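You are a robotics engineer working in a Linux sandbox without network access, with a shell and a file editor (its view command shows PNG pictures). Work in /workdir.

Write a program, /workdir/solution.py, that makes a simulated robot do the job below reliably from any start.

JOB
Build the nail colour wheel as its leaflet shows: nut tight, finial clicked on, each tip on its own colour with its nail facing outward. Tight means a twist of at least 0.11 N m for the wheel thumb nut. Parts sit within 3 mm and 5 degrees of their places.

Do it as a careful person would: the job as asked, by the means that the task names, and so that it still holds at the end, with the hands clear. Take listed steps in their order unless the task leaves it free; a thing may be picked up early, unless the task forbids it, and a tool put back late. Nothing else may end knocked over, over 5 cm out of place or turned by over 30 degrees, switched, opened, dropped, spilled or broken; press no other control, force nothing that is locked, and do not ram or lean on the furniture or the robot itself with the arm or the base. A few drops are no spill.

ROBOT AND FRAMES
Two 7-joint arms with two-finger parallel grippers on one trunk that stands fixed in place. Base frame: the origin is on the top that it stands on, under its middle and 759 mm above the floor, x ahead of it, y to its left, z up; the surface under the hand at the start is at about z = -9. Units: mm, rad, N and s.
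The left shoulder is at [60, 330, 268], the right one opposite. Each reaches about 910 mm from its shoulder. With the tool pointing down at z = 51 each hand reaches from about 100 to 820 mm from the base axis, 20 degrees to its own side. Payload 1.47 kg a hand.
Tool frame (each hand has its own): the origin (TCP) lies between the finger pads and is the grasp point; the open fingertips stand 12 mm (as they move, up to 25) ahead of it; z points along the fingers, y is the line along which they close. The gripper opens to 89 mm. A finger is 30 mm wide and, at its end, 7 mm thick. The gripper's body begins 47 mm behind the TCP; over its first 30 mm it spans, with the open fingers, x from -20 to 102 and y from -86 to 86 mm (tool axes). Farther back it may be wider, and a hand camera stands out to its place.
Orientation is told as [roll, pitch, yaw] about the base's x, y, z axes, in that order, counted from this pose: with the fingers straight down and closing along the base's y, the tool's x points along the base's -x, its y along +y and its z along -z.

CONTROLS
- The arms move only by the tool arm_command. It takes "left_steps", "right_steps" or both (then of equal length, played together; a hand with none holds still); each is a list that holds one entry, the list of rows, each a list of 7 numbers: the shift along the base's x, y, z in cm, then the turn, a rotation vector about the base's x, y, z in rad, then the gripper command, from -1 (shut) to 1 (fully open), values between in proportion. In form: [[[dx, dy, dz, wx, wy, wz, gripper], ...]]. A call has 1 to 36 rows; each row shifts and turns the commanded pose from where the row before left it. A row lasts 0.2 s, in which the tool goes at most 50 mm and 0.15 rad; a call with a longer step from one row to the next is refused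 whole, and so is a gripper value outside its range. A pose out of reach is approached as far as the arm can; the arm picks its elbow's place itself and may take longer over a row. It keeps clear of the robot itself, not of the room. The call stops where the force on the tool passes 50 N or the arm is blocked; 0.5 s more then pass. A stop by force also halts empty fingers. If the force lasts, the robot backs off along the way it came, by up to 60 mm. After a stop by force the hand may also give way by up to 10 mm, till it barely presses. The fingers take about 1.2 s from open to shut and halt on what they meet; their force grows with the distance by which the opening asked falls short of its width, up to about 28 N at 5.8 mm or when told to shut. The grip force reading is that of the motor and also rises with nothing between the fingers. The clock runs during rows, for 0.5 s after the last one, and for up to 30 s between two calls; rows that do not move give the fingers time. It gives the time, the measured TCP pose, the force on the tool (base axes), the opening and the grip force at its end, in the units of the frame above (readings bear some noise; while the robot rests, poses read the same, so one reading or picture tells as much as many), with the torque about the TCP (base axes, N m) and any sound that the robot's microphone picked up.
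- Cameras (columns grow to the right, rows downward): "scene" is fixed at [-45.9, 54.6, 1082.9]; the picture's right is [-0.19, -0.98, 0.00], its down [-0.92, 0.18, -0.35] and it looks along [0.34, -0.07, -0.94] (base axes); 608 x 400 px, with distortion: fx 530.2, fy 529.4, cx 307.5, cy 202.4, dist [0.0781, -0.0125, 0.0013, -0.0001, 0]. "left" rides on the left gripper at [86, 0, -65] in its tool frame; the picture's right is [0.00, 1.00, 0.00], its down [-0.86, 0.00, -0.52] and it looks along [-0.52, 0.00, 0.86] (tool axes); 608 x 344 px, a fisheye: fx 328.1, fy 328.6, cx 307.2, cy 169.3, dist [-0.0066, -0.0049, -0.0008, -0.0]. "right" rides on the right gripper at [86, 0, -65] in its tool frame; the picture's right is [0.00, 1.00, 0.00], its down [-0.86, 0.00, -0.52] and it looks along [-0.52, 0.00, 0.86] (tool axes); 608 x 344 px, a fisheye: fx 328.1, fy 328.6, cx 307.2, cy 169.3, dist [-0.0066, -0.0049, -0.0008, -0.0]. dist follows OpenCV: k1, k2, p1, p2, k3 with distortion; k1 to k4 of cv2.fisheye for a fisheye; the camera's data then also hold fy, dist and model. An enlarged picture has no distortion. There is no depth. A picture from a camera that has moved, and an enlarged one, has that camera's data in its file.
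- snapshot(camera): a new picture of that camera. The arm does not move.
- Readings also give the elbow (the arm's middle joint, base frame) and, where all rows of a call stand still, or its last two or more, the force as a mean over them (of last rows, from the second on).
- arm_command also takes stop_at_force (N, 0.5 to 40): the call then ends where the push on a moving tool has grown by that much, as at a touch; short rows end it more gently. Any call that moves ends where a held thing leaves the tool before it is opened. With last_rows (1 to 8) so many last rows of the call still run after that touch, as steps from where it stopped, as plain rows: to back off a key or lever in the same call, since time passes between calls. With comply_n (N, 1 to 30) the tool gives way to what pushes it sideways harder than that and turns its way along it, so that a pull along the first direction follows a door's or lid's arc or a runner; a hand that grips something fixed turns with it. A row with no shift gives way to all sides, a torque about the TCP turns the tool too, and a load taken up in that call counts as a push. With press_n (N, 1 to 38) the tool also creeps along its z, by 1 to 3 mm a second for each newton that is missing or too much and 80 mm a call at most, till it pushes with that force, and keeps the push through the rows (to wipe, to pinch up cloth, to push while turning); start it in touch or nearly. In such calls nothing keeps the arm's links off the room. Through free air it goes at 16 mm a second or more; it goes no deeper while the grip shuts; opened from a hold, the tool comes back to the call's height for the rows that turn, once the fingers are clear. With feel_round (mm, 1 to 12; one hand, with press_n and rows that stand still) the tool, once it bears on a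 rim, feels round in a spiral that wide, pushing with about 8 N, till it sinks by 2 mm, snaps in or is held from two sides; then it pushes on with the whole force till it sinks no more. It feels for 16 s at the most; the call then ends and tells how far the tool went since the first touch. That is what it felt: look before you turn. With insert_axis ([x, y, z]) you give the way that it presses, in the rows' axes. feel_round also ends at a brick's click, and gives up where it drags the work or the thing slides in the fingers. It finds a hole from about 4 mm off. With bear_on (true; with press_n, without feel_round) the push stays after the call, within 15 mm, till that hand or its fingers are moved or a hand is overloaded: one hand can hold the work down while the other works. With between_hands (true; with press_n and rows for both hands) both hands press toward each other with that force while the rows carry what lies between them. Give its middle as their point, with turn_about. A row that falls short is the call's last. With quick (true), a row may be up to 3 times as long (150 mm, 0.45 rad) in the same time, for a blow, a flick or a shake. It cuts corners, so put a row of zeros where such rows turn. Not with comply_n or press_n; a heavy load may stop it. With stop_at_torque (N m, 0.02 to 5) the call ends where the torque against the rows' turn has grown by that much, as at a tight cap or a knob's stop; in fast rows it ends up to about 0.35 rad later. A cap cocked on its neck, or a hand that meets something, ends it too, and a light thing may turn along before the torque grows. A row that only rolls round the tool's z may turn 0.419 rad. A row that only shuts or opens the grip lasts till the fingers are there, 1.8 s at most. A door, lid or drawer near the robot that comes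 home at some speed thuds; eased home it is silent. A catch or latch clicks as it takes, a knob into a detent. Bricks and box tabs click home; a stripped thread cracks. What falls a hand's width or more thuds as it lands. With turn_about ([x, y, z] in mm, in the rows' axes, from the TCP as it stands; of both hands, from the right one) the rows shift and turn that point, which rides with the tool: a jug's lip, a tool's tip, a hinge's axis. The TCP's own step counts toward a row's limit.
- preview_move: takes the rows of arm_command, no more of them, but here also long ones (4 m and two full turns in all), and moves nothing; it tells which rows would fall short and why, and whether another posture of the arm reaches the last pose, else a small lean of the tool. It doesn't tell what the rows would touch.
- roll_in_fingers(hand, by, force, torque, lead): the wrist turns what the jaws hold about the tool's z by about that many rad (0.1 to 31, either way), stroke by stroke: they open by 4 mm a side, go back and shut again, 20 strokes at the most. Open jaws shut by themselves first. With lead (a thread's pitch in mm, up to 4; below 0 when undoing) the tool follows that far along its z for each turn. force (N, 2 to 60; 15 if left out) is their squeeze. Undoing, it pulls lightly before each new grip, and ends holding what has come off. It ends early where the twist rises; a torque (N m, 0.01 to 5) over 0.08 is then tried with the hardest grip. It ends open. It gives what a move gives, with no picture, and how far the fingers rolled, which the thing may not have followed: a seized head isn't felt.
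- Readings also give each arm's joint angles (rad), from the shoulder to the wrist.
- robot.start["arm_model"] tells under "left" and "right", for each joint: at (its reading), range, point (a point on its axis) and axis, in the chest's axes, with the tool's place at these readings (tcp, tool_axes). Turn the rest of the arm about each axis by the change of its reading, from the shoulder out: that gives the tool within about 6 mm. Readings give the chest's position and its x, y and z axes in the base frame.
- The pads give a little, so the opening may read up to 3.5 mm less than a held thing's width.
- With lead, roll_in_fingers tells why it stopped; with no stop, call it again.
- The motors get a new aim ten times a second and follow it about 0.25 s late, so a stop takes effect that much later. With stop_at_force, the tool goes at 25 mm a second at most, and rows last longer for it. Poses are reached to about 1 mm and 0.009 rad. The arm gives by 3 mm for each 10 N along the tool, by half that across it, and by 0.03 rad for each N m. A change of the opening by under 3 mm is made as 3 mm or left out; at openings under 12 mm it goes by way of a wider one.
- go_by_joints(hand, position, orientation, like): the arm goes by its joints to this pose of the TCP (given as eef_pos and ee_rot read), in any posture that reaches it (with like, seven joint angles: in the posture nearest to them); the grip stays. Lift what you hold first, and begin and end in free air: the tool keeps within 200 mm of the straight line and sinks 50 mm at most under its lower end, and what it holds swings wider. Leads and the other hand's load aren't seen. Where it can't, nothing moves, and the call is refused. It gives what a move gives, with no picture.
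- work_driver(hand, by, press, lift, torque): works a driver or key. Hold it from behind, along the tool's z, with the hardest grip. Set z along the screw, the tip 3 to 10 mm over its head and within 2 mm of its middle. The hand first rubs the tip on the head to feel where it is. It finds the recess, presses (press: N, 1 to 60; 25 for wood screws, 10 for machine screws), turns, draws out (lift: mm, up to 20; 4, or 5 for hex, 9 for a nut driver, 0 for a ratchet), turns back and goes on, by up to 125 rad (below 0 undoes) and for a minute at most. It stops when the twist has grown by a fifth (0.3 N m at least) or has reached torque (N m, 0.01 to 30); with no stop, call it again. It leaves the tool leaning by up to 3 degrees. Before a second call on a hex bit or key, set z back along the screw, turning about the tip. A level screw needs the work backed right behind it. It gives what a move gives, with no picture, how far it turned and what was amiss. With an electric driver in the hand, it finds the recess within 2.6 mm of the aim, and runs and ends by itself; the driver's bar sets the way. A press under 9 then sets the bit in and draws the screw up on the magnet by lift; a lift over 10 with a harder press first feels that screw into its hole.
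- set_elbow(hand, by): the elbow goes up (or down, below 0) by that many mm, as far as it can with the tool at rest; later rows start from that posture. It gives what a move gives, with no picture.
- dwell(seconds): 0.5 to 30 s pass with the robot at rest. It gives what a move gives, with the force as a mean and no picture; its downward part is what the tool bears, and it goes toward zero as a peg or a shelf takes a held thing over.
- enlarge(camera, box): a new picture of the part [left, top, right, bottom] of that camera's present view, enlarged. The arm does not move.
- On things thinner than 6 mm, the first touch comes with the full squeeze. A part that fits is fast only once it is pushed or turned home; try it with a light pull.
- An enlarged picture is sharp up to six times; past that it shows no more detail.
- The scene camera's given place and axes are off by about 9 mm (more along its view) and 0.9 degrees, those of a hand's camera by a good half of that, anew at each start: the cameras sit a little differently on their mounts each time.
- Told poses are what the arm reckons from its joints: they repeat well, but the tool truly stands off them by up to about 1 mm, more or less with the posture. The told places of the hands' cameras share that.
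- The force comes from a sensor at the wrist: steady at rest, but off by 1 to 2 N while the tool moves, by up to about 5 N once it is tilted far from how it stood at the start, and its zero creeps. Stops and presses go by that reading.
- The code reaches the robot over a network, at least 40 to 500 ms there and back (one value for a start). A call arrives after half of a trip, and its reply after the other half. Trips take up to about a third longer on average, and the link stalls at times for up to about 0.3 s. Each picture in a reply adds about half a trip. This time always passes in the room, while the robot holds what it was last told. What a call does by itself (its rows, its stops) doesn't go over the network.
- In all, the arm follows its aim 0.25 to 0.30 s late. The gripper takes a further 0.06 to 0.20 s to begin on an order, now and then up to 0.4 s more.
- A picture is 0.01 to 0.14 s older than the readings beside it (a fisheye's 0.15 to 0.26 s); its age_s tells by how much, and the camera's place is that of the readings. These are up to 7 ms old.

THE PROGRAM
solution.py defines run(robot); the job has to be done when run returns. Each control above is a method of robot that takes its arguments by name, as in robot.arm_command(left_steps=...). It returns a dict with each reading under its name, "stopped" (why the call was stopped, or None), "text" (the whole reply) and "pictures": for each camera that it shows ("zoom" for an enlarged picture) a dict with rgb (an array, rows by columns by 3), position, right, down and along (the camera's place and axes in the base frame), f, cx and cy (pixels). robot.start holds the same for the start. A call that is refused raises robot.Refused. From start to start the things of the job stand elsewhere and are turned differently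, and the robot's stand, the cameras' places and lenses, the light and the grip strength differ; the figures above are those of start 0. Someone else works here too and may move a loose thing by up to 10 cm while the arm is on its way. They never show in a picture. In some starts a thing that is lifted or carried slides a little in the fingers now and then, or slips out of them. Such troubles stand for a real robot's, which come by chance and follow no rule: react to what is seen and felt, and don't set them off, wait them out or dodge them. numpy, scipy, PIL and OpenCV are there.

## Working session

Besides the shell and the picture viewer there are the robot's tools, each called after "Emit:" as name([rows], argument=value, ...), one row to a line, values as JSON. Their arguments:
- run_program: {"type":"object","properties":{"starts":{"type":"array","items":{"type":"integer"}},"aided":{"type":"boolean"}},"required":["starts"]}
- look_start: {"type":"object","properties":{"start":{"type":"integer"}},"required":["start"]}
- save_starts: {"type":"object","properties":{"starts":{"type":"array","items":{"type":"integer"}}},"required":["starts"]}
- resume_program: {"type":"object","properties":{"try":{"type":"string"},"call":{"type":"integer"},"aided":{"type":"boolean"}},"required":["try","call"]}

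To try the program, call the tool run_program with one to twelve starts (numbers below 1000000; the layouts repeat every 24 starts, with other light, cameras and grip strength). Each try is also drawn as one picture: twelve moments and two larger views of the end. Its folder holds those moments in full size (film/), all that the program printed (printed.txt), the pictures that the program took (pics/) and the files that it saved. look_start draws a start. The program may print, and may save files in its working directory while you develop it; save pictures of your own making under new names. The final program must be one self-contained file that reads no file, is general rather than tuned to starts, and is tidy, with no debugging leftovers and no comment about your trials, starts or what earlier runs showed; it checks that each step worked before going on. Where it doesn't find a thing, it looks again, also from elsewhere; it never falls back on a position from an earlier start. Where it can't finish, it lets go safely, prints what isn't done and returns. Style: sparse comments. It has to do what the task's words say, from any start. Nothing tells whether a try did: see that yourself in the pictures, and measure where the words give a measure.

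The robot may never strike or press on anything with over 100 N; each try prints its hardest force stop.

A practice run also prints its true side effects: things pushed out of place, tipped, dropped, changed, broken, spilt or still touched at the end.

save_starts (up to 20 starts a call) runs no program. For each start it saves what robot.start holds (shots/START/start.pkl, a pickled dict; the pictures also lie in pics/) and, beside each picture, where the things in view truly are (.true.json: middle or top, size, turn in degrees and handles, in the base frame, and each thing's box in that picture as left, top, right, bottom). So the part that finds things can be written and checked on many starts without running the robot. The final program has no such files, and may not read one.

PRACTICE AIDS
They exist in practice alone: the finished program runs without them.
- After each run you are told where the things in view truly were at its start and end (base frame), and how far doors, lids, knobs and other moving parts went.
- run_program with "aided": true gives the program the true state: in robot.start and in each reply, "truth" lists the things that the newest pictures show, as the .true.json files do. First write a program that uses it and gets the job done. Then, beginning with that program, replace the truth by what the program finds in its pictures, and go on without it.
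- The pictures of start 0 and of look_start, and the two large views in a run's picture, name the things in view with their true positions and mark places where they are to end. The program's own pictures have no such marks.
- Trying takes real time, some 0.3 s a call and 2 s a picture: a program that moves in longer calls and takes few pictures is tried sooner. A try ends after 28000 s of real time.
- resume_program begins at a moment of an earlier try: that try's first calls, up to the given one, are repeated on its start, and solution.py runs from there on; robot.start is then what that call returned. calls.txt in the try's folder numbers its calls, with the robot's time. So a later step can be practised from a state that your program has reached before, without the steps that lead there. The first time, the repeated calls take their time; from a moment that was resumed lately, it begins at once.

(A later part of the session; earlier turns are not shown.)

```bash
cd /workdir && cat dev/src/70_plan.py dev/src/50_space.py
```

```text
# ---------------------------------------------------------------- choosing grasps and places

# A part's width, the height at which it is taken, the heights between which the pads bite,
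# and the height that the pads must stay above when it is to stand.
Grip = namedtuple('Grip', 'width height low high floor')
GRIPS = {'foot': Grip(8, 59, 52, 66, 18), 'collar': Grip(24, 24, 3, 29, 1), 'wheel': Grip(32, 14.5, 8, 21, 7),
         'nut': Grip(25.3, 10, 5.5, 14.5, 0), 'finial': Grip(25.2, 19, 19.5, 21.5, 1),
         'tip': Grip(18, 14.5, 4, 17.5, 0)}
SPARE = 10.0
# What carries each part on the post, at what height, and how much higher it sits until it is made fast.
SEATS = {'collar': ('foot', 16, 0), 'wheel': ('foot', 46, 0), 'nut': ('wheel', 22, 7), 'finial': ('wheel', 38, 2)}
# How high a part is held over its seat for aiming, and over any other place.
AIMING_RISE = {'collar': 100, 'wheel': 70, 'nut': 50, 'finial': 50, 'tip': 60}
CARRYING_RISE = 30
EASY_REACH = 440
BERTH = 108
PUSHING_LEANS = ((0, 0), (0.5, 0), (1.0, 0), (-0.5, 0), (0, 0.45), (0, -0.45))
Move = namedtuple('Move', 'cost grasp goal')


@functools.lru_cache
def pad_ends(width):
    outline = [(0, 0), (12, 0), (14.8, 1.2), (16, 4), (16, 12)]
    return np.vstack([grid([-x, x], np.outer([-1, 1], [gap / 2, gap / 2 + 7.5]).ravel(), [fingertip(gap) - back])
                      for x, back in outline for gap in (width, width + SPARE)])


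def is_sidewise(grasp):
    """A grasp is the tool's pose in the part's frame."""
    return abs(grasp[2, 1]) < 0.35


def span(part, grasp):
    return GRIPS[part.kind].width if is_sidewise(grasp) else round(np.ptp(part.shape.edges[:, 0] @ grasp[:3, 1]), 1)


def bite(part, grasp):
    """How far the pads reach over the places where they touch the part."""
    grip = GRIPS[part.kind]
    points = np.outer(np.linspace(grip.low, grip.high, 7), Z) if is_sidewise(grasp) else part.shape.edges[:, 0]
    x, y, z = place(inverse(grasp), points).T
    depth = np.minimum(16 - abs(x), fingertip(span(part, grasp)) - z)
    if is_sidewise(grasp):
        return depth.max()
    return min(np.percentile(depth[abs(y - end) < 0.5], 65) for end in (y.min(), y.max()))


def lean_of(tool):
    return np.pi - tilt_of(tool)


def lean_cost(lean):
    return 3 * abs(lean) + lean ** 2


def side_grasps(part, degrees, to_stand=True):
    """For each of these angles to the part's axis, the grasps from all round it."""
    grip, families = GRIPS[part.kind], []
    for angle in np.radians(degrees):
        height = grip.height if abs(angle) < 0.4 else (grip.low + grip.high) / 2
        grasp = frame(height * Z) @ turn(Y * angle) @ POINT_DOWN @ frame((7 - fingertip(grip.width)) * Z)
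        grasp[2, 3] += to_stand * max(0, grip.floor - place(grasp, pad_ends(grip.width))[:, 2].min())
        families.append([turn(Z * (spin + bearing(part.pose[2]))) @ grasp for spin in around(48)])
    return families


def end_grasps(part, degrees):
    """Grasps on the two ends of a lying part, askew by each of these angles."""
    depth = 7 - fingertip(2 * part.shape.middle[2])
    from_above = frame(part.shape.middle) @ turn(Z * bearing(part.pose[2])) @ turn(Y * np.pi / 2) @ POINT_DOWN
    return [[from_above @ turn(Z * (twist + skew)) @ turn(Y * pitch) @ frame((shift, 0, depth))
             for pitch in np.linspace(-1, 1, 11) for shift in (-10, -5, 0, 5, 10)]
            for twist in (-np.pi / 2, np.pi / 2) for skew in np.radians(degrees)]


def pushing_pose(spot, yaw, pitch, roll):
    """The pose that has the lowest edge of the shut fingers at a spot."""
    ends = place(tool_pose((0, 0, 0), yaw, pitch, roll), grid([-15, 15], [-7.5, 7.5], [fingertip(0)]))
    return tool_pose(spot - ends[ends[:, 2] < ends[:, 2].min() + 0.1].mean(0), yaw, pitch, roll)


def cheapest(moves):
    return sorted((move for move in moves if move.cost < np.inf), key=lambda move: move.cost)


class Planner(Scene):
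    def __init__(self, robot):
        super().__init__(robot)
        self.builder = self.site = None
        self.tried = []
        self.stubborn = set()

    def seat(self, part):
        """Where a part belongs on what has been built so far."""
        if part.kind == 'tip':
            spin = around(10)[list(SHADES).index(part.name)]
            return self.parts['wheel'].pose @ turn(Z * spin) @ frame((PEG_RING, 0, PLATE))
        carrier, height, _ = SEATS[part.kind]
        return frame(place(self.parts[carrier].pose, height * Z))

    def rated(self, arm, part, grasp, space, patient):
        """The grasp, drawn back till the pads are off the ground, with its cost."""
        tool, width = part.pose @ grasp, span(part, grasp)
        if lean_of(tool) > 1.2:
            return Move(np.inf, grasp, None)
        pads, up = place(tool, pad_ends(width)), Z - tool[2, 1] * tool[:3, 1]
        tool[:3, 3] += up / up[2] * max(0, (space.ground(pads) - pads[:, 2]).max() + 1.2)
        grasp = inverse(part.pose) @ tool
        depth = bite(part, grasp)
        cost = space.cost(arm, tool, width + SPARE) if depth > (2 if patient else 3.5) else np.inf
        repeats = sum(is_near(tool, other, 10, 0.3) for other in self.tried)
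        return Move(cost + lean_cost(lean_of(tool)) + 4 * ramp(depth, 6, 2) + 3 * repeats, grasp, None)

    def moves(self, arm, part, families, keep, goals, patient=False):
        """The best grasps of each family with their best goals; `goals` gives a grasp's goals and their costs."""
        space, found = self.space([part]), []
        for family in families:
            for cost, grasp, _ in cheapest(self.rated(arm, part, g, space, patient) for g in family)[:keep]:
                gap = span(part, grasp) + SPARE
                found += cheapest(Move(cost + extra + space.cost(arm, goal @ grasp, gap), grasp, goal)
                                  for goal, extra in goals(grasp))[:2]
        return cheapest(found)

    def mounting_moves(self, arm, part, patient):
        if tilt_of(part.pose) > 0.3:
            return []
        goals = [(self.seat(part) @ turn(Z * spin), 0) for spin in around(1 if part.kind == 'tip' else 16)]
        return self.moves(arm, part, side_grasps(part, (0, -10, 10, -20, 20)), 48 if part.kind == 'tip' else 5,
                          lambda grasp: goals, patient)

    def standing_moves(self, arm, part, patient):
        degrees = np.arange(-67.5, 68, 7.5) if part.kind in SMALL else np.arange(-30, 31, 10)
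        goals = functools.partial(self.parked, part, self.free_spots(arm, part), False)
        return self.moves(arm, part, side_grasps(part, degrees), 2, goals, patient)

    def lying_moves(self, arm, part, patient):
        """Moves that lay a part down where it is easier to take."""
        if part.kind not in SMALL or tilt_of(part.pose) < 0.6:
            return []
        families = side_grasps(part, np.arange(-180, 180, 15), to_stand=False)
        if patient:
            families += end_grasps(part, (-20, 0, 20) if part.kind == 'tip' else range(-60, 61, 15))
        elif part.kind != 'tip':
            families += end_grasps(part, [0])
        goals = functools.partial(self.parked, part, self.free_spots(arm, part), True)
        return self.moves(arm, part, families, 2, goals, patient)

    def parked(self, part, spots, lying, grasp):
        """Poses, with their costs, in which a part so grasped can be set on the spots."""
        rest = 1.38 if part.kind == 'finial' else np.pi / 2
        hinge = unit(np.cross(grasp[2, :3] + 1e-3 * X, Z))
        for tilt in (-rest, rest) if lying else (0,):
            up = place(turn(hinge * tilt), grasp[2, :3])
            for yaw in around(12) if up[2] < -np.cos(1.2) else ():
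                tool = tool_pose((0, 0, 0), yaw, np.arcsin(up[0]), np.arctan2(up[1], -up[2]))
                pose = tool @ inverse(grasp)
                lowest = np.vstack([place(pose, part.shape.cloud), place(tool, pad_ends(span(part, grasp)))])[:, 2].min()
                origin = np.array([*place(pose, part.shape.middle)[:2], lowest])
                for spot, cost in spots:
                    inward = pose[:3, 2] @ unit((self.builder.shoulder - spot) * (1, 1, 0))
                    yield frame(spot - origin) @ pose, cost + lean_cost(lean_of(tool)) + 3 * ramp(inward, -0.3, 1)

    def pushes(self, arm, part, space):
        """Poses of the shut fingers in a part's place, each with a shift that may give the part more room."""
        level, body = part.cloud[:, 2].min(), place(part.pose, RANDOM.uniform(0.1, 1.4) * part.shape.middle)
        tools = [(pushing_pose(aside + (*body[:2], level + 2), yaw, *lean), norm(aside) / 5)
                 for yaw in around(16) for lean in PUSHING_LEANS for aside in block(0, (7, 7, 0), 7)]
        tools = cheapest(Move(cost + space.cost(arm, tool, 0) / 2 + lean_of(tool), tool, None) for tool, cost in tools)
        for shift in lathe([(20, 0), (35, 0), (60, 0)], 16).reshape(-1, 3):
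            cramped = ramp(space.tree.query(body + shift + 35 * Z)[0], 40, 10)
            blocked = space.tree.query(np.linspace(body, body + shift, 8))[0].min() < 6
            falls = space.ground(body + shift) < level - 12
            for cost, tool, _ in tools:
                yield Move(cost + 5 * cramped + 4 * blocked + 6 * falls + RANDOM.random(), tool, shift)

    def strokes(self, arm, part):
        """Clear ways to push a part: the poses over the start, at the start and at the end, and the part's shift."""
        space, crowded = self.space([part]), self.space()
        for _, tool, shift in cheapest(self.pushes(arm, part, space)):
            poses = [frame(shift - back * unit(shift)) @ tool for back in range(15, 150, 5)]
            poses = list(itertools.takewhile(lambda pose: space.allows(arm, pose, 0, None, 1.5), poses))
            for start in poses[int(norm(shift) / 5):]:
                above = crowded.hover(arm, start, 0, None) if crowded.allows(arm, start, 0, None, 2) else None
                if above is not None:
                    yield above, start, poses[0], shift
                    break

    def level_spots(self, radius):
        """Places on or beside the board where a disc of this radius lies flat."""
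        spots = place(self.board, block((0, 0, 0), BOARD * (1, 1, 0) + (0, 80, 0), 10))
        heights = self.ground(spots[:, None] + lathe([(radius, 0)], 16)[0])
        spots[:, 2] = heights[:, 0]
        return spots[(np.ptp(heights, axis=1) == 0) & (heights[:, 0] != 0)]

    def in_the_way(self, points, site, radius, berth):
        """Whether things of this radius lie where the foot has yet to pass, or within a berth round the site."""
        start = self.parts['foot'].middle if 'foot' in self.parts else site
        passed = segment_distance(points[:, :2], start[:2] + 0.01, site[:2]) < 68 + radius
        return passed | (norm((points - site)[:, :2]) < berth + radius)

    def crowd(self, site):
        """The parts that would be hard to take beside a wheel built here; lying ones need more room."""
        berths = {part: 0 if part.kind == 'wheel' else BERTH if tilt_of(part.pose) < 0.3 else BERTH + 60
                  for part in self.loose() if part.kind != 'foot'}
        return [part for part, berth in berths.items() if self.in_the_way(part.cloud, site, 0, berth).any()]

    def neighbours(self, part):
        """The small parts that could be taken from round this one, the nearest first."""
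        distances = {other: norm((other.middle - part.middle) * (1, 1, 3)) for other in self.parts.values()
                     if other.kind in (['tip'] if other in self.stack else SMALL) and other is not part}
        return [other for other in sorted(distances, key=distances.get) if distances[other] < 100]

    def free_spots(self, arm, part, count=8):
        """Roomy places within reach of this arm and the building arm, with their costs."""
        radius = part.shape.radius
        spots = self.level_spots(radius + 4)
        others = self.space([part]).cloud
        room = cKDTree(others[others[:, 2] < 140, :2]).query(spots[:, :2])[0] - radius
        elbow_room = cKDTree(others[abs(others[:, 2] - 200) < 70, :2]).query(spots[:, :2])[0]
        own, builders = (abs(a.distance(spots) - EASY_REACH) for a in (arm, self.builder))
        costs = (norm(spots - part.middle) / 300 + 3 * ramp(room, 70, 15) + 1.5 * ~self.on_board(spots)
                 + 2 * ramp(builders, 100, 230) + 2 * ramp(own, 100, 300) + 3 * ramp(elbow_room, 170, 60))
        usable = ((room > 15) & (builders < 240) & (own < 360) & (norm(spots - part.middle) > 40)
                  & ~self.in_the_way(spots, self.site, radius + 8, 0 if part.kind == 'wheel' else BERTH))
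        chosen = []
        for k in sorted(np.flatnonzero(usable), key=costs.__getitem__):
            if len(chosen) < count and all(norm(spots[k] - spot) > 50 for spot, _ in chosen):
                chosen.append((spots[k], costs[k]))
        return chosen

    def can_build(self, arm, site, space):
        """Whether the arm can turn the nut and reach every peg of a wheel built here."""
        nut = [arm.pose_at([*arm.polar(frame(site + 95 * Z))[:3], wrist, 0, 0]) for wrist in np.linspace(-2.7, 2.7, 9)]
        pegs = [[tool_pose(site + place(turn(Z * spin), (PEG_RING, 0, 84)), spin + side) for side in (-1.57, 1.57)]
                for spin in around(10)]
        return (abs(arm.distance(site) - EASY_REACH) < 165 and arm.side * arm.polar(frame(site))[0] > -1.0
                and all(space.allows(arm, pose, 40) for pose in nut)
                and all(any(space.allows(arm, pose, 28) for pose in poses) for poses in pegs))

    def choose_site(self):
        """Where to build, and with which arm: where the foot stands if that will do, else close by."""
        foot, space = self.parts['foot'], self.space(self.parts.values())
        here, spots = foot.pose[:3, 3], self.level_spots(62)

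        def effort(spot):
            awkward = min(abs(arm.distance(spot) - EASY_REACH) for arm in self.arms)
            clearing = [2000 if part.name in self.stubborn else 400 if part.kind == 'wheel' else 70
                        for part in self.crowd(spot)]
            return norm(spot - here) + sum(clearing) + 2 * max(0, awkward - 130)

        sites = sorted(spots[self.on_board(spots) & (space.tree.query(spots + 40 * Z)[0] > 95)], key=effort)
        is_level = tilt_of(foot.pose) < 0.035 and np.ptp(self.ground(here + lathe([(40, 0)])[0])) == 0
        if is_level and effort(here) < 2000:
            sites.insert(0, here)
        for site in sites:
            for arm in sorted(self.arms, key=lambda a: abs(a.distance(site) - EASY_REACH)):
                if self.can_build(arm, site, space):
                    self.builder, self.site = arm, site
                    return
        raise Trouble('there is no place to build within reach')

    def is_workable(self, arm, part, move, rise=CARRYING_RISE, patient=False):
        """Whether the whole carry has a clear way that the arm can follow."""
        self.use(arm)
        space, gap = self.space([part]), span(part, move.grasp) + SPARE
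        load = place(inverse(move.grasp), part.shape.cloud)
        start, end = part.pose @ move.grasp, move.goal @ move.grasp
        hovers = [space.hover(arm, start, gap, None), space.hover(arm, start, gap, load, CARRYING_RISE),
                  space.hover(arm, end, gap, load, rise)]
        if any(pose is None for pose in hovers):
            return False
        before, after, over = map(arm.polar, hovers)
        coming = next(self.space().routes(arm, arm.here(), before, gap, None, patient), None)
        going = coming and next(space.routes(arm, after, over, gap, load, patient), None)
        return bool(going) and arm.can_follow([*coming, arm.polar(start), *going, arm.polar(end)])
# ---------------------------------------------------------------- free space

def tube(a, b, radius, step=15):
    along = unit(np.subtract(b, a, dtype=float))
    side = unit(np.cross(along, X + 0.3 * Y + 0.1 * Z))
    heights = np.linspace(0, norm(np.subtract(b, a)), int(norm(np.subtract(b, a)) / step) + 2)
    rings = lathe([(radius, z) for z in heights], int(7 * radius / step) + 3)
    return place(frame(a, np.column_stack([side, np.cross(along, side), along])), rings.reshape(-1, 3))


# The camera mast with its bracket, and the arms' columns with their plugs.
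ROBOT_PIECES = [tube((0, 0, -5), (0, 0, 110), 56), tube((15, 0, 127), (-90, 0, 500), 20),
                grid(np.linspace(-100, 86, 14), np.linspace(-28, 28, 5), [100, 130]),
                *(tube((0, y, 45), (-28, y, 45), 30) for y in (-330, 330)),
                *(tube((60, y, low), (60, y, high), radius) for y in (-330, 330)
                  for low, high, radius in ((0, 20, 62), (20, 200, 52), (200, 330, 80)))]

# Changes of the polar coordinates that count about alike.
STRIDE = np.array([0.3, 50, 50, 0.5, 0.25, 0.1])
RANDOM = np.random.default_rng(0)


def approach(tool):
    """The way out of a grasp: in the fingers' plane, between straight up and straight back."""
    return unit(unit(Z - tool[2, 1] * tool[:3, 1]) - tool[:3, 2])


class Space:
    """What is in the way: a cloud of points above a ground of known height."""

    def __init__(self, cloud, ground):
        self.cloud, self.ground = cloud, ground
        self.tree = cKDTree(cloud)

    def clearance(self, pose, gap, load=None):
        """The least room round the hand and its load (points in the tool's frame), up to 30 mm."""
        fingers, body = finger_boxes(gap), body_boxes(gap)
        points = place(inverse(pose), self.cloud)
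        points = points[(abs(points - (28, 0, -65)) < (118, 130, 125)).all(1)]
        boxes = np.concatenate([fingers, body])[:, :, None]
        room = norm(np.maximum(np.maximum(boxes[:, 0] - points, points - boxes[:, 1]), 0)).min(initial=30)
        corners = place(pose, np.vstack([box_corners(box) for box in body]))
        room = min(room, (corners[:, 2] - self.ground(corners)).min())
        if load is not None:
            room = min(room, self.tree.query(place(pose, load), distance_upper_bound=30)[0].min())
        return room

    def cost(self, arm, pose, gap, load=None, margin=2):
        """How awkward and how tight a pose is; infinite where the arm cannot take it."""
        posture = arm.posture(pose)
        if posture is None:
            return np.inf
        links = posture.links
        spine = np.concatenate([np.linspace(a, b, n) for a, b, n in zip(links, links[1:], (3, 3, 9))])
        if self.tree.query(spine, distance_upper_bound=80)[0].min() < 58 + margin:
            return np.inf
        room = self.clearance(pose, gap, load)
        return posture.strain + 4 * ramp(room, 14, 2) ** 2 if room >= margin else np.inf

    def allows(self, arm, pose, gap, load=None, margin=12):
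        return self.cost(arm, pose, gap, load, margin) < np.inf

    def aloft(self, arm, pose, gap, load):
        """Whether the hand may travel through this pose."""
        low = place(pose, np.vstack([box_corners(finger_boxes(gap)[0])] + ([] if load is None else [load])))
        return (low[:, 2] - self.ground(low)).min() > 10 and self.allows(arm, pose, gap, load)

    def is_roomy(self, arm, gap, load, pose):
        return self.clearance(pose, gap, load) >= 30 and self.aloft(arm, frame(-50 * Z) @ pose, gap, load)

    def hover(self, arm, pose, gap, load, rise=60):
        """The pose from which the hand comes in to the given one, or None."""
        for distance in range(10, 150, 10):
            above = frame(approach(pose) * distance) @ pose
            if not self.allows(arm, above, gap, None, 1):
                break
            if distance >= rise and self.aloft(arm, frame(approach(pose) * -3) @ above, gap, load):
                return above
        return None

    def is_clear(self, arm, way, gap, load):
        poses = [arm.pose_at(way[0]), *arm.between(way, 30, 0.2)]
        return all(abs(polar[3]) < 2.9 for polar in way) and all(self.aloft(arm, p, gap, load) for p in poses[::-1])

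    def routes(self, arm, start, goal, gap, load, patience):
        """Clear ways between two polar poses, as waypoints: the lowest first, then so many winding ones."""
        def raised(polar, height):
            return np.array([*polar[:2], max(polar[2], height), *polar[3:]])

        def tucked(polar, height):
            azimuth, radius, height, wrist = raised(polar, height)[:4]
            return np.array([azimuth, np.clip(radius, 300, min(620, 760 - 0.75 * height)), height, wrist, 0, 0])

        floor = max(start[2], goal[2])
        heights = [-1e3, *(floor + rise for rise in (0, 15, 35, 60, 90, 130, 190, 260, 340) if floor + rise < 440)]
        for height, (climb, tuck) in itertools.product(heights, ((500, False), (500, True), (40, True), (0, True))):
            first, last = (raised(end, min(height, end[2] + climb)) for end in (start, goal))
            way = [first, *(tucked(end, height) for end in (start, goal) if tuck), last]
            upright = arm.between([start, first], 20) + arm.between([goal, last], 20)
            if self.is_clear(arm, way, gap, load) and all(self.allows(arm, pose, gap, load, 1) for pose in upright):
                yield [start, *way, goal]
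        for _ in range(patience):
            way = self.winding_route(arm, start, goal, gap, load)
            if way is None:
                return
            yield way

    def winding_route(self, arm, start, goal, gap, load):
        """Grows clear ways from both ends until two of them meet."""
        trees = [[start]], [[goal]]
        for side in (0, 1) * 400:
            way = trees[side][int(len(trees[side]) * RANDOM.random() ** 0.5)]
            end = way[-1] + STRIDE * RANDOM.normal(size=6)
            if end[2] < 440 and self.is_clear(arm, [way[-1], end], gap, load):
                trees[side].append([*way, end])
                other = min(trees[1 - side], key=lambda w: norm((w[-1] - end) / STRIDE))
                if self.is_clear(arm, [end, other[-1]], gap, load):
                    return [*way, end, *other[::-1]][::1 - 2 * side]
        return None
```

```bash
cd /workdir && cat dev/src/40_arm.py dev/src/60_eyes.py
```

```text
# ---------------------------------------------------------------- the arms

SHOULDER = np.array([60.0, 330.0, 268.0])
UPPER_ARM, FOREARM, WRIST_BACK, WRIST_OFFSET = 297.7, 351.2, 247.0, 76.0
OPEN = 89.0
POINT_DOWN = frame(axes=np.diag([-1.0, 1.0, -1.0]))
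HAND_CAMERA = frame((86, 0, -65), np.column_stack([Y, (-0.8563, 0, -0.5165), (-0.5165, 0, 0.8563)]))
LOOK_DOWN = 0.54
LONGEST_LEG = np.array([1.3, 250, 500, 4, 1.2, 1.2])
Posture = namedtuple('Posture', 'links strain')


def fingertip(gap):
    """How far the fingertips stand ahead of the TCP."""
    return np.sqrt(55 ** 2 - ((gap - 17) / 2) ** 2) - 29.7


def paired(boxes):
    return np.sort(np.concatenate([boxes, np.multiply(boxes, (1, -1, 1))]), axis=1)


def finger_boxes(gap):
    """Pads, back plates and knuckles, as opposite corners in the tool's frame."""
    y, z = gap / 2, fingertip(gap)
    return paired([[(-16, y, z - 41), (16, y + 7.5, z)], [(-10, y, z - 50), (10, y + 15, z - 9)],
                   [(-11, y, -28), (11, y + 27, -21)], [(-11, y, -35), (11, y + 38, -28)]])


def body_boxes(gap):
    """Links, body and camera, with a few millimetres to spare."""
    return np.array([*paired([[(-13, 10, -80), (13, gap / 2 + 52, -35)]]), [(-30, -56, -160), (42, 56, -45)],
                     [(-60, -22, -125), (0, 22, -80)], [(0, -22, -135), (115, 22, -60)]])


def tool_pose(position, yaw, pitch=0.0, roll=0.0):
    return frame(position) @ turn(Z * yaw) @ turn(Y * pitch) @ turn(X * roll) @ POINT_DOWN


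class Arm:
    """One arm. Its free moves run in polar coordinates about the shoulder:
    (azimuth, radius, height, wrist turn, pitch, roll)."""

    def __init__(self, robot, name):
        self.robot, self.name = robot, name
        self.side = 1 if name == 'left' else -1
        self.shoulder = SHOULDER * (1, self.side, 1)
        self.camera = Camera()
        self.lens = robot.start['pictures'][name]
        self.reply = robot.start
        self.opening = OPEN
        self.aim = self.pose
        self.held = self.hold = None
        self.heard_snap = False

    def reading(self, name):
        return np.array(self.reply[f'{self.name}_{name}'], float)

    @property
    def pose(self):
        return tool_pose(self.reading('eef_pos'), *self.reading('ee_rot')[::-1])

    @property
    def gap(self):
        return float(self.reading('finger_gap'))

    @property
    def joints(self):
        return self.reading('joint angles')

    @property
    def force(self):
        return self.reading('wrist_force')

    @property
    def load(self):
        return None if self.held is None else place(self.hold, self.held.shape.cloud)

    @property
    def grasp(self):
        return inverse(self.hold)

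    def distance(self, points):
        return norm((points - self.shoulder)[..., :2])

    def polar(self, pose):
        yaw, pitch, roll = Rotation.from_matrix((pose @ POINT_DOWN)[:3, :3]).as_euler('ZYX')
        offset = pose[:3, 3] - self.shoulder
        azimuth = wrap(bearing(offset) - 0.3 * self.side) + 0.3 * self.side
        return np.array([azimuth, norm(offset[:2]), pose[2, 3], wrap(yaw - azimuth - np.pi), pitch, roll])

    def here(self):
        now = self.polar(self.aim)
        joint = self.side * self.joints[6]
        now[3] = joint + wrap(now[3] - joint)
        return now

    def pose_at(self, polar):
        azimuth, radius, height, wrist, pitch, roll = polar
        spot = self.shoulder[:2] + radius * np.array([np.cos(azimuth), np.sin(azimuth)])
        return tool_pose((*spot, height), azimuth + wrist + np.pi, pitch, roll)

    def posture(self, pose):
        """Hand, wrist and elbow points with the elbow up, and how awkward that is; None out of reach."""
        along = pose[:3, 2]
        knuckle = place(pose, -WRIST_BACK * Z)
        out = offset = unit((knuckle - self.shoulder) * (1, 1, 0))
        for _ in range(2):
            wrist = knuckle - WRIST_OFFSET * unit(offset - (offset @ along) * along)
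            span = wrist - self.shoulder
            length = norm(span)
            if not 135 < length < 690 or span @ out < 80:
                return None
            out = unit(span * (1, 1, 0))
            bend = (UPPER_ARM ** 2 + length ** 2 - FOREARM ** 2) / (2 * UPPER_ARM * length)
            rise = np.arcsin(span[2] / length) + np.arccos(min(bend, 1))
            elbow = self.shoulder + UPPER_ARM * (np.cos(rise) * out + np.sin(rise) * Z)
            slope = np.arctan2((wrist - elbow) @ out, elbow[2] - wrist[2]) - 0.22
            offset = np.sin(slope) * out - np.cos(slope) * Z
        kink = slope - np.arctan2(along @ out, -along[2]) + 0.5 * abs(out[0] * along[1] - out[1] * along[0])
        twist = abs(wrap(bearing(pose[:3, 1]) - bearing(out) + np.pi / 2))
        if length > 622 or kink < 0.2 or twist > 2.85:
            return None
        strain = 2 * ramp(length, 250, 135) + ramp(length, 590, 622) + 2 * ramp(kink, 0.5, 0.2) + 2 * ramp(twist, 1.5, 2.9) ** 2
        return Posture(np.array([place(pose, -170 * Z), knuckle, wrist, elbow]), strain)

    def between(self, waypoints, shift=46.0, angle=0.14):
        """Poses along polar waypoints, no more than one step apart."""
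        poses = []
        for a, b in zip(waypoints, waypoints[1:]):
            d = b - a
            size = max(norm(np.array([d[0] * max(a[1], b[1]), d[1], d[2]])) / shift,
                       (np.hypot(d[0] + d[3], d[4]) + abs(d[5])) / angle)
            if size > 1e-6:
                poses += [self.pose_at(a + d * share) for share in np.linspace(0, 1, int(size) + 2)[1:]]
        return poses

    def steps(self, poses):
        grip = 2 * self.opening / OPEN - 1
        rows = [[float(v) for v in (*(b[:3, 3] - a[:3, 3]) / 10, *rotation_between(a, b), grip)]
                for a, b in zip([self.aim, *poses], poses)]
        return {f'{self.name}_steps': [rows]}

    def play(self, poses, **options):
        """Goes through the poses and comes to rest; returns why that was stopped, or None."""
        poses = poses + [poses[-1] if poses else self.aim] * 2
        for first in range(0, len(poses), 36):
            batch, slack = poses[first:first + 36], 8 + 0.7 * norm(self.force)
            self.reply = self.robot.arm_command(**self.steps(batch), **options)
            self.heard_snap |= bool(re.search('heard:.*(snap|click)', self.reply['text']))
            self.track(batch[-1], self.reply['stopped'])
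            if self.reply['stopped']:
                return self.reply['stopped']
            if 'press_n' not in options and not is_near(self.pose, batch[-1], slack, slack / 130):
                raise NoWay('the arm fell short of its pose')
        return None

    def track(self, aim, stopped):
        """Rows add to a commanded pose that is not told, so it is reckoned from the measured one."""
        on_course = not stopped and is_near(aim, self.pose, 1.8, 0.02)
        self.aim = blend(aim, self.pose, 0.25 if on_course else 1)

    def control(self, name, **arguments):
        self.reply = getattr(self.robot, name)(hand=self.name, **arguments)
        self.track(self.aim, self.reply['stopped'])
        return self.reply['text']

    def can_follow(self, waypoints):
        poses = self.between(waypoints, 150, 0.5)
        poses = poses[::-(len(poses) // 37 + 1)][::-1]
        try:
            return 'fall short' not in self.robot.preview_move(**self.steps(poses or [self.aim]))['text']
        except self.robot.Refused:
            return False

    def follow(self, waypoints, is_roomy=lambda pose: True):
        for a, b in zip(waypoints, waypoints[1:]):
            stops = np.linspace(a, b, int(max(abs(b - a) / LONGEST_LEG) + 0.999) + 1)
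            for leg in zip(stops, stops[1:]):
                if self.play(self.between(leg)):
                    raise Trouble(self.reply['stopped'])
                self.raise_elbow()
                if abs(self.joints[2]) > 0.55 and not self.is_wound_up() and is_roomy(self.aim):
                    self.square_up()

    def is_wound_up(self):
        return abs(self.joints[2]) > 1.6 or abs(self.joints[4]) > 2

    def raise_elbow(self):
        """The planning takes the elbow to be up, but it drifts sideways as the arm moves."""
        posture = self.posture(self.aim)
        if posture and norm(posture.links[-1] - self.reading('elbow')) > 70:
            self.control('set_elbow', by=250)

    def square_up(self):
        """Untwists the upper arm and the forearm; the hand ends where it is."""
        swing, lift, twist, elbow = self.joints[:4]
        like = [wrap(swing + twist), lift * np.cos(twist), 0, elbow, 0, 1.3, self.side * self.polar(self.aim)[3]]
        self.control('go_by_joints', position=self.reading('eef_pos').tolist(),
                     orientation=self.reading('ee_rot').tolist(), like=[float(angle) for angle in like])

    def move(self, goal, step=25.0, **options):
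        """Goes in a straight line; returns why that was stopped, or None."""
        shift, rotation = goal[:3, 3] - self.aim[:3, 3], rotation_between(self.aim, goal)
        shares = np.linspace(0, 1, int(max(norm(shift) / step, norm(rotation) / 0.1)) + 2)[1:]
        return self.play([blend(self.aim, goal, share) for share in shares], **options)

    def grip(self, opening):
        self.opening = opening
        self.play([self.aim])

    def picture(self, box, between_fingers=False):
        reply = self.robot.enlarge(camera=self.name, box=[int(v) for v in box])
        boxes = finger_boxes(self.gap)
        if between_fingers:
            boxes[:, 0, 0] = 7
        return View(reply['pictures']['zoom'], self.camera, [place(self.pose, box_corners(b)) for b in boxes])

    def zoom(self, point, radius, between_fingers=False):
        """An enlarged picture of what lies within the radius of a point."""
        q = place(inverse(self.pose @ HAND_CAMERA @ self.camera.correction()), point)
        f, size = self.lens['f'], np.shape(self.lens['rgb'])[1::-1]
        pixel = unit(q[:2]) * np.arctan2(norm(q[:2]), q[2]) * f + (self.lens['cx'], self.lens['cy'])
        half = int(np.clip(f * np.arctan(radius / norm(q)), 51, 150))
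        pixel = np.clip(np.round(pixel), half, np.subtract(size, half))
        return self.picture([*(pixel - half), *(pixel + half)], between_fingers)
# ---------------------------------------------------------------- finding things

GOOD_FIT, DOUBTFUL_FIT = 0.38, 0.22
# The middle and the half size, in the board's frame, of the area in which the hands may go low.
WORK_AREA = np.array([(0, -150), (800, 490)])
DISCS = {'foot': (60, 16), 'wheel': (80, PLATE)}


class Scene:
    """What is known about the table, and the looking that keeps it up to date."""

    def __init__(self, robot):
        self.arms = [Arm(robot, 'left'), Arm(robot, 'right')]
        self.active = None
        self.parts = {}
        self.stack = []
        self.table = 0.0
        self.board = self.leaflet = None
        self.clutter = np.zeros((0, 3))
        self.lost_at = None
        self.searches = Counter()
        self.empty_places = []

    def missing(self):
        return [name for name in LEAFLET_ORDER if name not in self.parts]

    def loose(self):
        return [part for part in self.parts.values() if part not in self.stack]

    def is_mounted(self, name):
        return self.parts.get(name) in self.stack

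    def on_board(self, points, margin=0.0):
        return (abs(place(inverse(self.board), points)[..., :2]) < BOARD[:2] - margin).all(-1)

    def ground(self, points):
        plates = (abs(points[..., 0] - 55) < 88) & (abs(abs(points[..., 1]) - 338) < 70)
        return np.maximum(self.table + BOARD[2] * self.on_board(points, -2), np.where(plates, 0, self.table))

    def floor(self, parts, points):
        """How low a hand may go: over the ground, the foot and the wheel, and high over the rest of the room."""
        is_away = (abs(place(inverse(self.board), points)[..., :2] - WORK_AREA[0]) > WORK_AREA[1]).any(-1)
        heights = self.ground(points) + 270 * is_away
        for part in parts:
            if part.kind in DISCS:
                radius, top = DISCS[part.kind]
                over = norm((points - part.pose[:3, 3])[..., :2]) < radius
                heights = np.where(over, np.maximum(heights, part.pose[2, 3] + top), heights)
        return heights

    def space(self, without=()):
        gone = [*without, *(arm.held for arm in self.arms)]
        parts = [part for part in (self.leaflet, *self.parts.values()) if part not in gone]
        cloud = np.vstack([*ROBOT_PIECES, self.clutter, *(part.cloud for part in parts)])
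        return Space(cloud, functools.partial(self.floor, parts))

    def rest_pose(self, arm):
        return np.array([1.4 * arm.side, 430, 370, -arm.side * np.pi / 2, LOOK_DOWN, 0])

    def use(self, arm):
        """Only one arm at a time leaves its rest."""
        if self.active not in (None, arm):
            self.travel(self.active, self.active.pose_at(self.rest_pose(self.active)))
        self.active = arm
        if arm and arm.is_wound_up():
            self.unwind(arm)

    def unwind(self, arm):
        """Brings all joints back toward the middle of their ranges, far from everything."""
        self.travel(arm, arm.pose_at([0.3 * arm.side, 430, 400, 0, 0, 0]))
        arm.square_up()

    def ease(self, arm):
        """Goes to the nearest pose from which ways can be planned."""
        space, here = self.space(), arm.here()
        for change in sorted(RANDOM.normal(size=(500, 6)) * RANDOM.random((500, 1)), key=norm):
            if space.is_clear(arm, [here + STRIDE * change], arm.gap, arm.load):
                return arm.follow([here, here + STRIDE * change])

    def arms_from(self, first):
        return sorted(self.arms, key=lambda arm: arm is not first)

    def handiest(self, point):
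        return min(self.arms, key=lambda arm: max(arm.distance(point), 300) - 120 * (arm is self.active))

    def travel(self, arm, pose, patient=True):
        space, gap = self.space(), max(arm.gap, arm.opening)
        ways = space.routes(arm, arm.here(), arm.polar(pose), gap, arm.load, 12 * patient)
        way = next(filter(arm.can_follow, itertools.islice(ways, None if patient else 1)), None)
        if way is None:
            raise NoWay('no clear way for the arm')
        arm.follow(way, functools.partial(space.is_roomy, arm, gap, arm.load))

    def go_to_rest(self):
        """The first move, made high above everything."""
        for arm in self.arms:
            start = arm.here()
            arm.follow([start, np.array([*start[:2], 370, *start[3:]])])
        for arm in sorted(self.arms, key=lambda a: -a.side * a.here()[0]):
            arm.opening = OPEN
            arm.follow([arm.here(), self.rest_pose(arm)])

    def sweep(self):
        """Pictures of the whole table from both hands, high above everything."""
        self.use(None)
        views = []
        inward = [(azimuth, 430, 360, -90, LOOK_DOWN) for azimuth in range(80, -71, -25)]
        outward = [(-50, 480, 470, -20, 0.2), (-25, 380, 480, 70, LOOK_DOWN), (10, 420, 380, 90, LOOK_DOWN),
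                   (45, 450, 480, 60, 0.2)]
        for arm in self.arms:
            self.active, arm.opening = arm, OPEN
            for azimuth, radius, height, wrist, pitch in inward + outward:
                azimuth, wrist = np.radians([azimuth, wrist]) * arm.side
                arm.follow([arm.here(), np.array([azimuth, radius, height, wrist, pitch, 0])])
                views += [arm.picture((left, 0, left + 275, 275)) for left in (45, 292)]
            arm.follow([arm.here(), self.rest_pose(arm)])
        self.active = None
        return views

    def look(self, arm, point, radius, count):
        """Pictures of a point from different sides."""
        self.use(arm)
        space, load, views, options = self.space(), arm.load, [], []
        gap = OPEN if load is None else arm.gap
        blockers = space.cloud[(norm(space.cloud - point) > radius * 0.7) & (norm(space.cloud - point) < 350)][::2]
        azimuth = arm.polar(frame(point))[0]
        asides = (-0.5, 0, 0.5) if load is None or arm.held.kind in SMALL else (-0.95, 0.95)
        for wrist, pitch, aside, distance in itertools.product(
                np.linspace(-2.6, 2.6, 11), (0, LOOK_DOWN) if load is None else (0,), asides, (210, 290, 400)):
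            eye = tool_pose(point, azimuth + wrist + np.pi, pitch) @ HAND_CAMERA
            sight = eye[:3, :3] @ unit(np.array([aside, -0.15, 1]))
            eye[:3, 3] = point - sight * max(distance, distance + 2 * radius - 140)
            pose = eye @ inverse(HAND_CAMERA)
            posture = arm.posture(pose)
            if posture:
                hidden = (segment_distance(blockers, point, eye[:3, 3]) < 17).any()
                cost = distance / 150 + 5 * abs(np.arccos(-sight[2]) - 0.55) + 8 * hidden + posture.strain
                options.append((pose, arm.polar(pose), sight, cost))
        while options and len(views) < count:
            here, sights = arm.here(), [unit(point - view.eye) for view in views]
            options.sort(key=lambda o: o[3] + norm((o[1] - here) * (1.5, 0.004, 0.004, 0.5, 1, 1))
                         + sum(12 * max(0.85 - norm(o[2] - sight), 0) for sight in sights))
            pose = options.pop(0)[0]
            with contextlib.suppress(NoWay):
                if space.aloft(arm, pose, gap, load):
                    self.travel(arm, pose, patient=False)
                    if load is None and arm.opening < OPEN:
                        arm.grip(OPEN)
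                    views.append(arm.zoom(point, radius))
        return views

    def survey(self, views):
        """Finds the table, the board, the leaflet, the foot and the wheel."""
        points = calibrate_on_scene(views, [arm.camera for arm in self.arms])
        heights = points[abs(points[:, 2]) < 30, 2]
        level = max(heights[::5], key=lambda z: (abs(heights - z) < 1.5).sum())
        self.table = float(np.median(heights[abs(heights - level) < 3]))
        height = self.table + BOARD[2]
        views = [view.without(ROBOT_PIECES) for view in views]
        top = top_view(views, height)
        for kind in ('wheel', 'foot'):
            fit = large_fit(kind, views, (350, 0, height) + SHAPES[kind].middle, (650, 1150, 0), [top])
            self.parts[kind] = Part(kind, fit.pose)
        spots = block(self.parts['foot'].pose[:3, 3] * (1, 1, 0) + height * Z, (200, 200, 0), 8)
        pose = search(SHAPES['board'], [top], spins(120, np.pi), spots, 8, cues=80)[0].pose
        self.board = refine(SHAPES['board'], pose, views, 5, (20, 20, 0.5, 1e-4, 1e-4, 0.1)).pose
        self.find_leaflet(views)
        self.find_clutter(points, top)

    def find_leaflet(self, views):
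        shape, fits = SHAPES['leaflet'], []
        for side in (self.board, self.board @ turn(Z * np.pi)):
            spots = place(side, block((0, 170, -BOARD[2]) + shape.middle, (180, 90, 0), 9))
            near = [view for view in views if view.shows(place(side, shape.cloud + 170 * Y)).mean() > 0.1]
            if near:
                rough = search(shape, near, spins(17, 1.0, side), spots, 2.5, keep=4, cues=100, slack=5)
                fits += [refine(shape, fit.pose, near, 5, (20, 20, 1, 1e-4, 1e-4, 0.1)) for fit in rough]
        self.leaflet = Part('leaflet', best(fits).pose)
        if place(inverse(self.board), self.leaflet.middle)[1] < 0:
            self.board = self.board @ turn(Z * np.pi)

    def find_clutter(self, points, top):
        """Things beside the board that are tall, or wide and coloured."""
        tall = points[points[:, 2] > self.table + 65]
        tall = tall[cKDTree(tall).query_ball_point(tall, 20, return_length=True) >= 8]
        wide = block((350, 0, self.table + 30), (690, 1190, 0), 12)
        wide = wide[sample(widely_coloured(top, 2.0), top.project(wide)) > 0]
        found = np.vstack([tall, wide])
        known = self.space().tree.query(found)[0] < 45
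        self.clutter = found[~known & ~self.on_board(found)]

    def blobs(self, views, centre, reach):
        """Places where something small stands out in all the pictures."""
        x, y = (np.arange(-r, r, 4) for r in reach)
        heights = self.table + np.arange(8, 50, 8)
        points = place(centre, grid(x, y, [0]))[:, None] * (1, 1, 0) + heights[:, None] * Z
        points = points.reshape(len(x), -1, 3)
        total, count = np.zeros(points.shape[:2]), np.zeros(points.shape[:2])
        for view in views:
            view = view.reduced((view.eye[2] - self.table) / view.f / 1.5)
            pixels, change = view.project(points), standing_out(view, self.table)
            shown = sample(cv2.erode(view.open, disc(5)), pixels)
            total += np.sqrt(sample(change, pixels)) * shown
            count += shown
        scores = (total / (count + 0.7)).reshape(len(x), len(y), -1).max(2)
        points = points[:, ::len(heights)] * (1, 1, 0) + (self.table + 22) * Z
        scores *= self.floor((), points) < self.table + 50
        peaks = (scores == ndimage.maximum_filter(scores, footprint=disc(7))) & (scores > 0.35)
        return points[peaks][np.argsort(-scores[peaks])[:60]]

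    def candidates(self, views, points):
        """The places near these points at which something looks like a small part, the likeliest first."""
        found, levels = [], (self.ground, self.space().ground)
        wanted = {'tip' if name in SHADES else name for name in self.missing()}
        for point in points:
            near = sorted((view for view in views if view.shows(point)), key=lambda view: norm(view.eye - point))[:4]
            for kind in wanted.intersection(likely_kinds(near, point) if near else ()):
                score, pose = rough_fit(kind, near, point)
                cloud, middle = place(pose, SHAPES[kind].cloud), place(pose, SHAPES[kind].middle)
                afloat = ramp(min(abs((cloud[:, 2] - level(cloud)).min()) for level in levels), 4, 12)
                in_vain = sum(norm(middle - other) < 12 for other in self.empty_places)
                found.append((score * min(1, 0.7 * len(near)) * (1 - 0.4 * afloat) * 0.5 ** in_vain, middle))
        found = [point for score, point in sorted(found, key=lambda pair: -pair[0]) if score > 0.15]
        return [point for k, point in enumerate(found) if all(norm(point - other) > 16 for other in found[:k])]

    def follow_up(self, views, points):
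        """Looks closely at whatever might be a missing part."""
        points, count = self.candidates(views, points), len(self.missing())
        points[:count] = sorted(points[:count], key=lambda point: point[1])
        for point in points[:count + 3]:
            is_new = all(norm(part.middle - point) > 16 for part in self.parts.values())
            if self.missing() and is_new and not self.examine(self.handiest(point), point):
                self.empty_places.append(point)

    def hunt(self, views, centre, reach):
        """Looks for the missing parts on the open table."""
        for kind in DISCS.keys() & self.missing():
            point = centre[:3, 3] * (1, 1, 0) + (self.table + BOARD[2]) * Z + SHAPES[kind].middle
            point = place(large_fit(kind, views, point, (*reach, 0)).pose, SHAPES[kind].middle)
            self.examine(self.handiest(point), point, kind)
        if self.missing():
            known = [solid for part in (self.leaflet, *self.parts.values()) for solid in part.solids()]
            views = [view.without(known + ROBOT_PIECES) for view in views]
            self.follow_up(views, self.blobs(views, centre, reach))

    def hunt_round(self, point):
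        point = point * (1, 1, 0)
        views = self.close_ups(self.handiest(point), point, 180, 3)
        if views:
            self.hunt(views, frame(point), (170, 170))

    def hunt_everywhere(self, views=None):
        views = views or self.sweep()
        for _ in range(3):
            self.hunt(views, self.board, (700, 340))

    def comb(self, point, reach):
        """Looks for the outlines of the missing parts in a place where they do not stand out."""
        views = self.close_ups(self.handiest(point), point, reach + 25, 4)
        known = [part.cloud for part in self.parts.values() if part.kind in SMALL and part.kind != 'collar']
        views = [view.without(known) for view in self.unhidden(views, point)]
        spots = block(point, (reach, reach, 0), 22)
        self.follow_up(views, spots[norm(spots - point) <= reach])

    def seek(self):
        """Looks for the missing parts: where one was lost, on and under the wheel, then all over the table."""
        near, self.lost_at = self.lost_at, None
        searches = [] if near is None else [(self.hunt_round, near)]
        for part in filter(None, map(self.parts.get, ['wheel'] if self.is_mounted('wheel') else DISCS)):
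            searches.append((self.comb, place(part.pose, (DISCS[part.kind][1] + 15) * Z), 84))
        if self.is_mounted('wheel'):
            searches += [(self.comb, spot, 48) for spot in place(self.parts['foot'].pose, lathe([(85, 12)], 6)[0])]
        searches.append((self.hunt_everywhere,))
        searches += [(self.hunt_round, spot) for spot in place(self.board, grid(range(-450, 451, 300), [-160, 130], [0]))]
        self.searches.update(self.missing())
        for method, *arguments in searches:
            if any(self.searches[name] <= 2 for name in self.missing()):
                method(*arguments)

    def unhidden(self, views, point):
        """The pictures without the things that stand in front of a point."""
        def hides(solid, eye):
            nearest = solid[segment_distance(solid, eye, 2 * point - eye).argmin()]
            return (nearest - point) @ unit(eye - point) > 10

        others = [part for part in self.parts.values() if norm(part.middle - point) > 16]
        solids = ROBOT_PIECES + [solid for part in others for solid in part.solids()]
        return [view.without(solid for solid in solids if hides(solid, view.eye)) for view in views]

    def close_ups(self, arm, point, radius, count):
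        for eyes in self.arms_from(arm):
            views = self.look(eyes, point, radius, count)
            if len(views) > 1:
                return views
        return []

    def examine(self, arm, point, expected=None, count=3):
        """Looks closely at a place; returns the part that is there, or None."""
        views = self.close_ups(arm, point, SHAPES[expected or 'tip'].radius + 16, count)
        if not views:
            return None
        if expected in DISCS:
            fits = {expected: large_fit(expected, views, point, (25, 25, 5))}
        else:
            views = self.unhidden(views, point)
            kinds = [expected] if expected else likely_kinds(views, point)
            fits = {kind: close_fit(kind, views, point, 12) for kind in kinds if not self.is_mounted(kind)}
        kind = max(fits, key=lambda k: fits[k].score, default=None)
        if kind is None or fits[kind].score < DOUBTFUL_FIT:
            return None
        if fits[kind].score < GOOD_FIT:
            return self.examine(arm, place(fits[kind].pose, SHAPES[kind].middle), kind, 5) if count < 5 else None
        name = self.shade_of(fits[kind].pose, views) if kind == 'tip' else kind
        part = self.parts.setdefault(name, Part(name, None))
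        part.pose = fits[kind].pose
        del self.searches[name]
        return part

    def shade_of(self, pose, views):
        """A tip's colour; one that is known to be elsewhere needs clearer evidence."""
        misfits = shade_misfits(pose, views)
        for part in self.parts.values():
            if part.kind == 'tip' and norm(part.pose[:3, 3] - pose[:3, 3]) > 15:
                misfits[part.name] += np.inf if part in self.stack else 0.5
        return min(misfits, key=misfits.get)

    def lose(self, part, near):
        self.parts.pop(part.name, None)
        self.lost_at = near

    def locate(self, arm, part):
        """Measures a part afresh."""
        if self.examine(arm, part.middle, part.kind) is not part:
            self.lose(part, part.middle)
            raise Trouble(f'the {part.kind} is no longer in its place')
```

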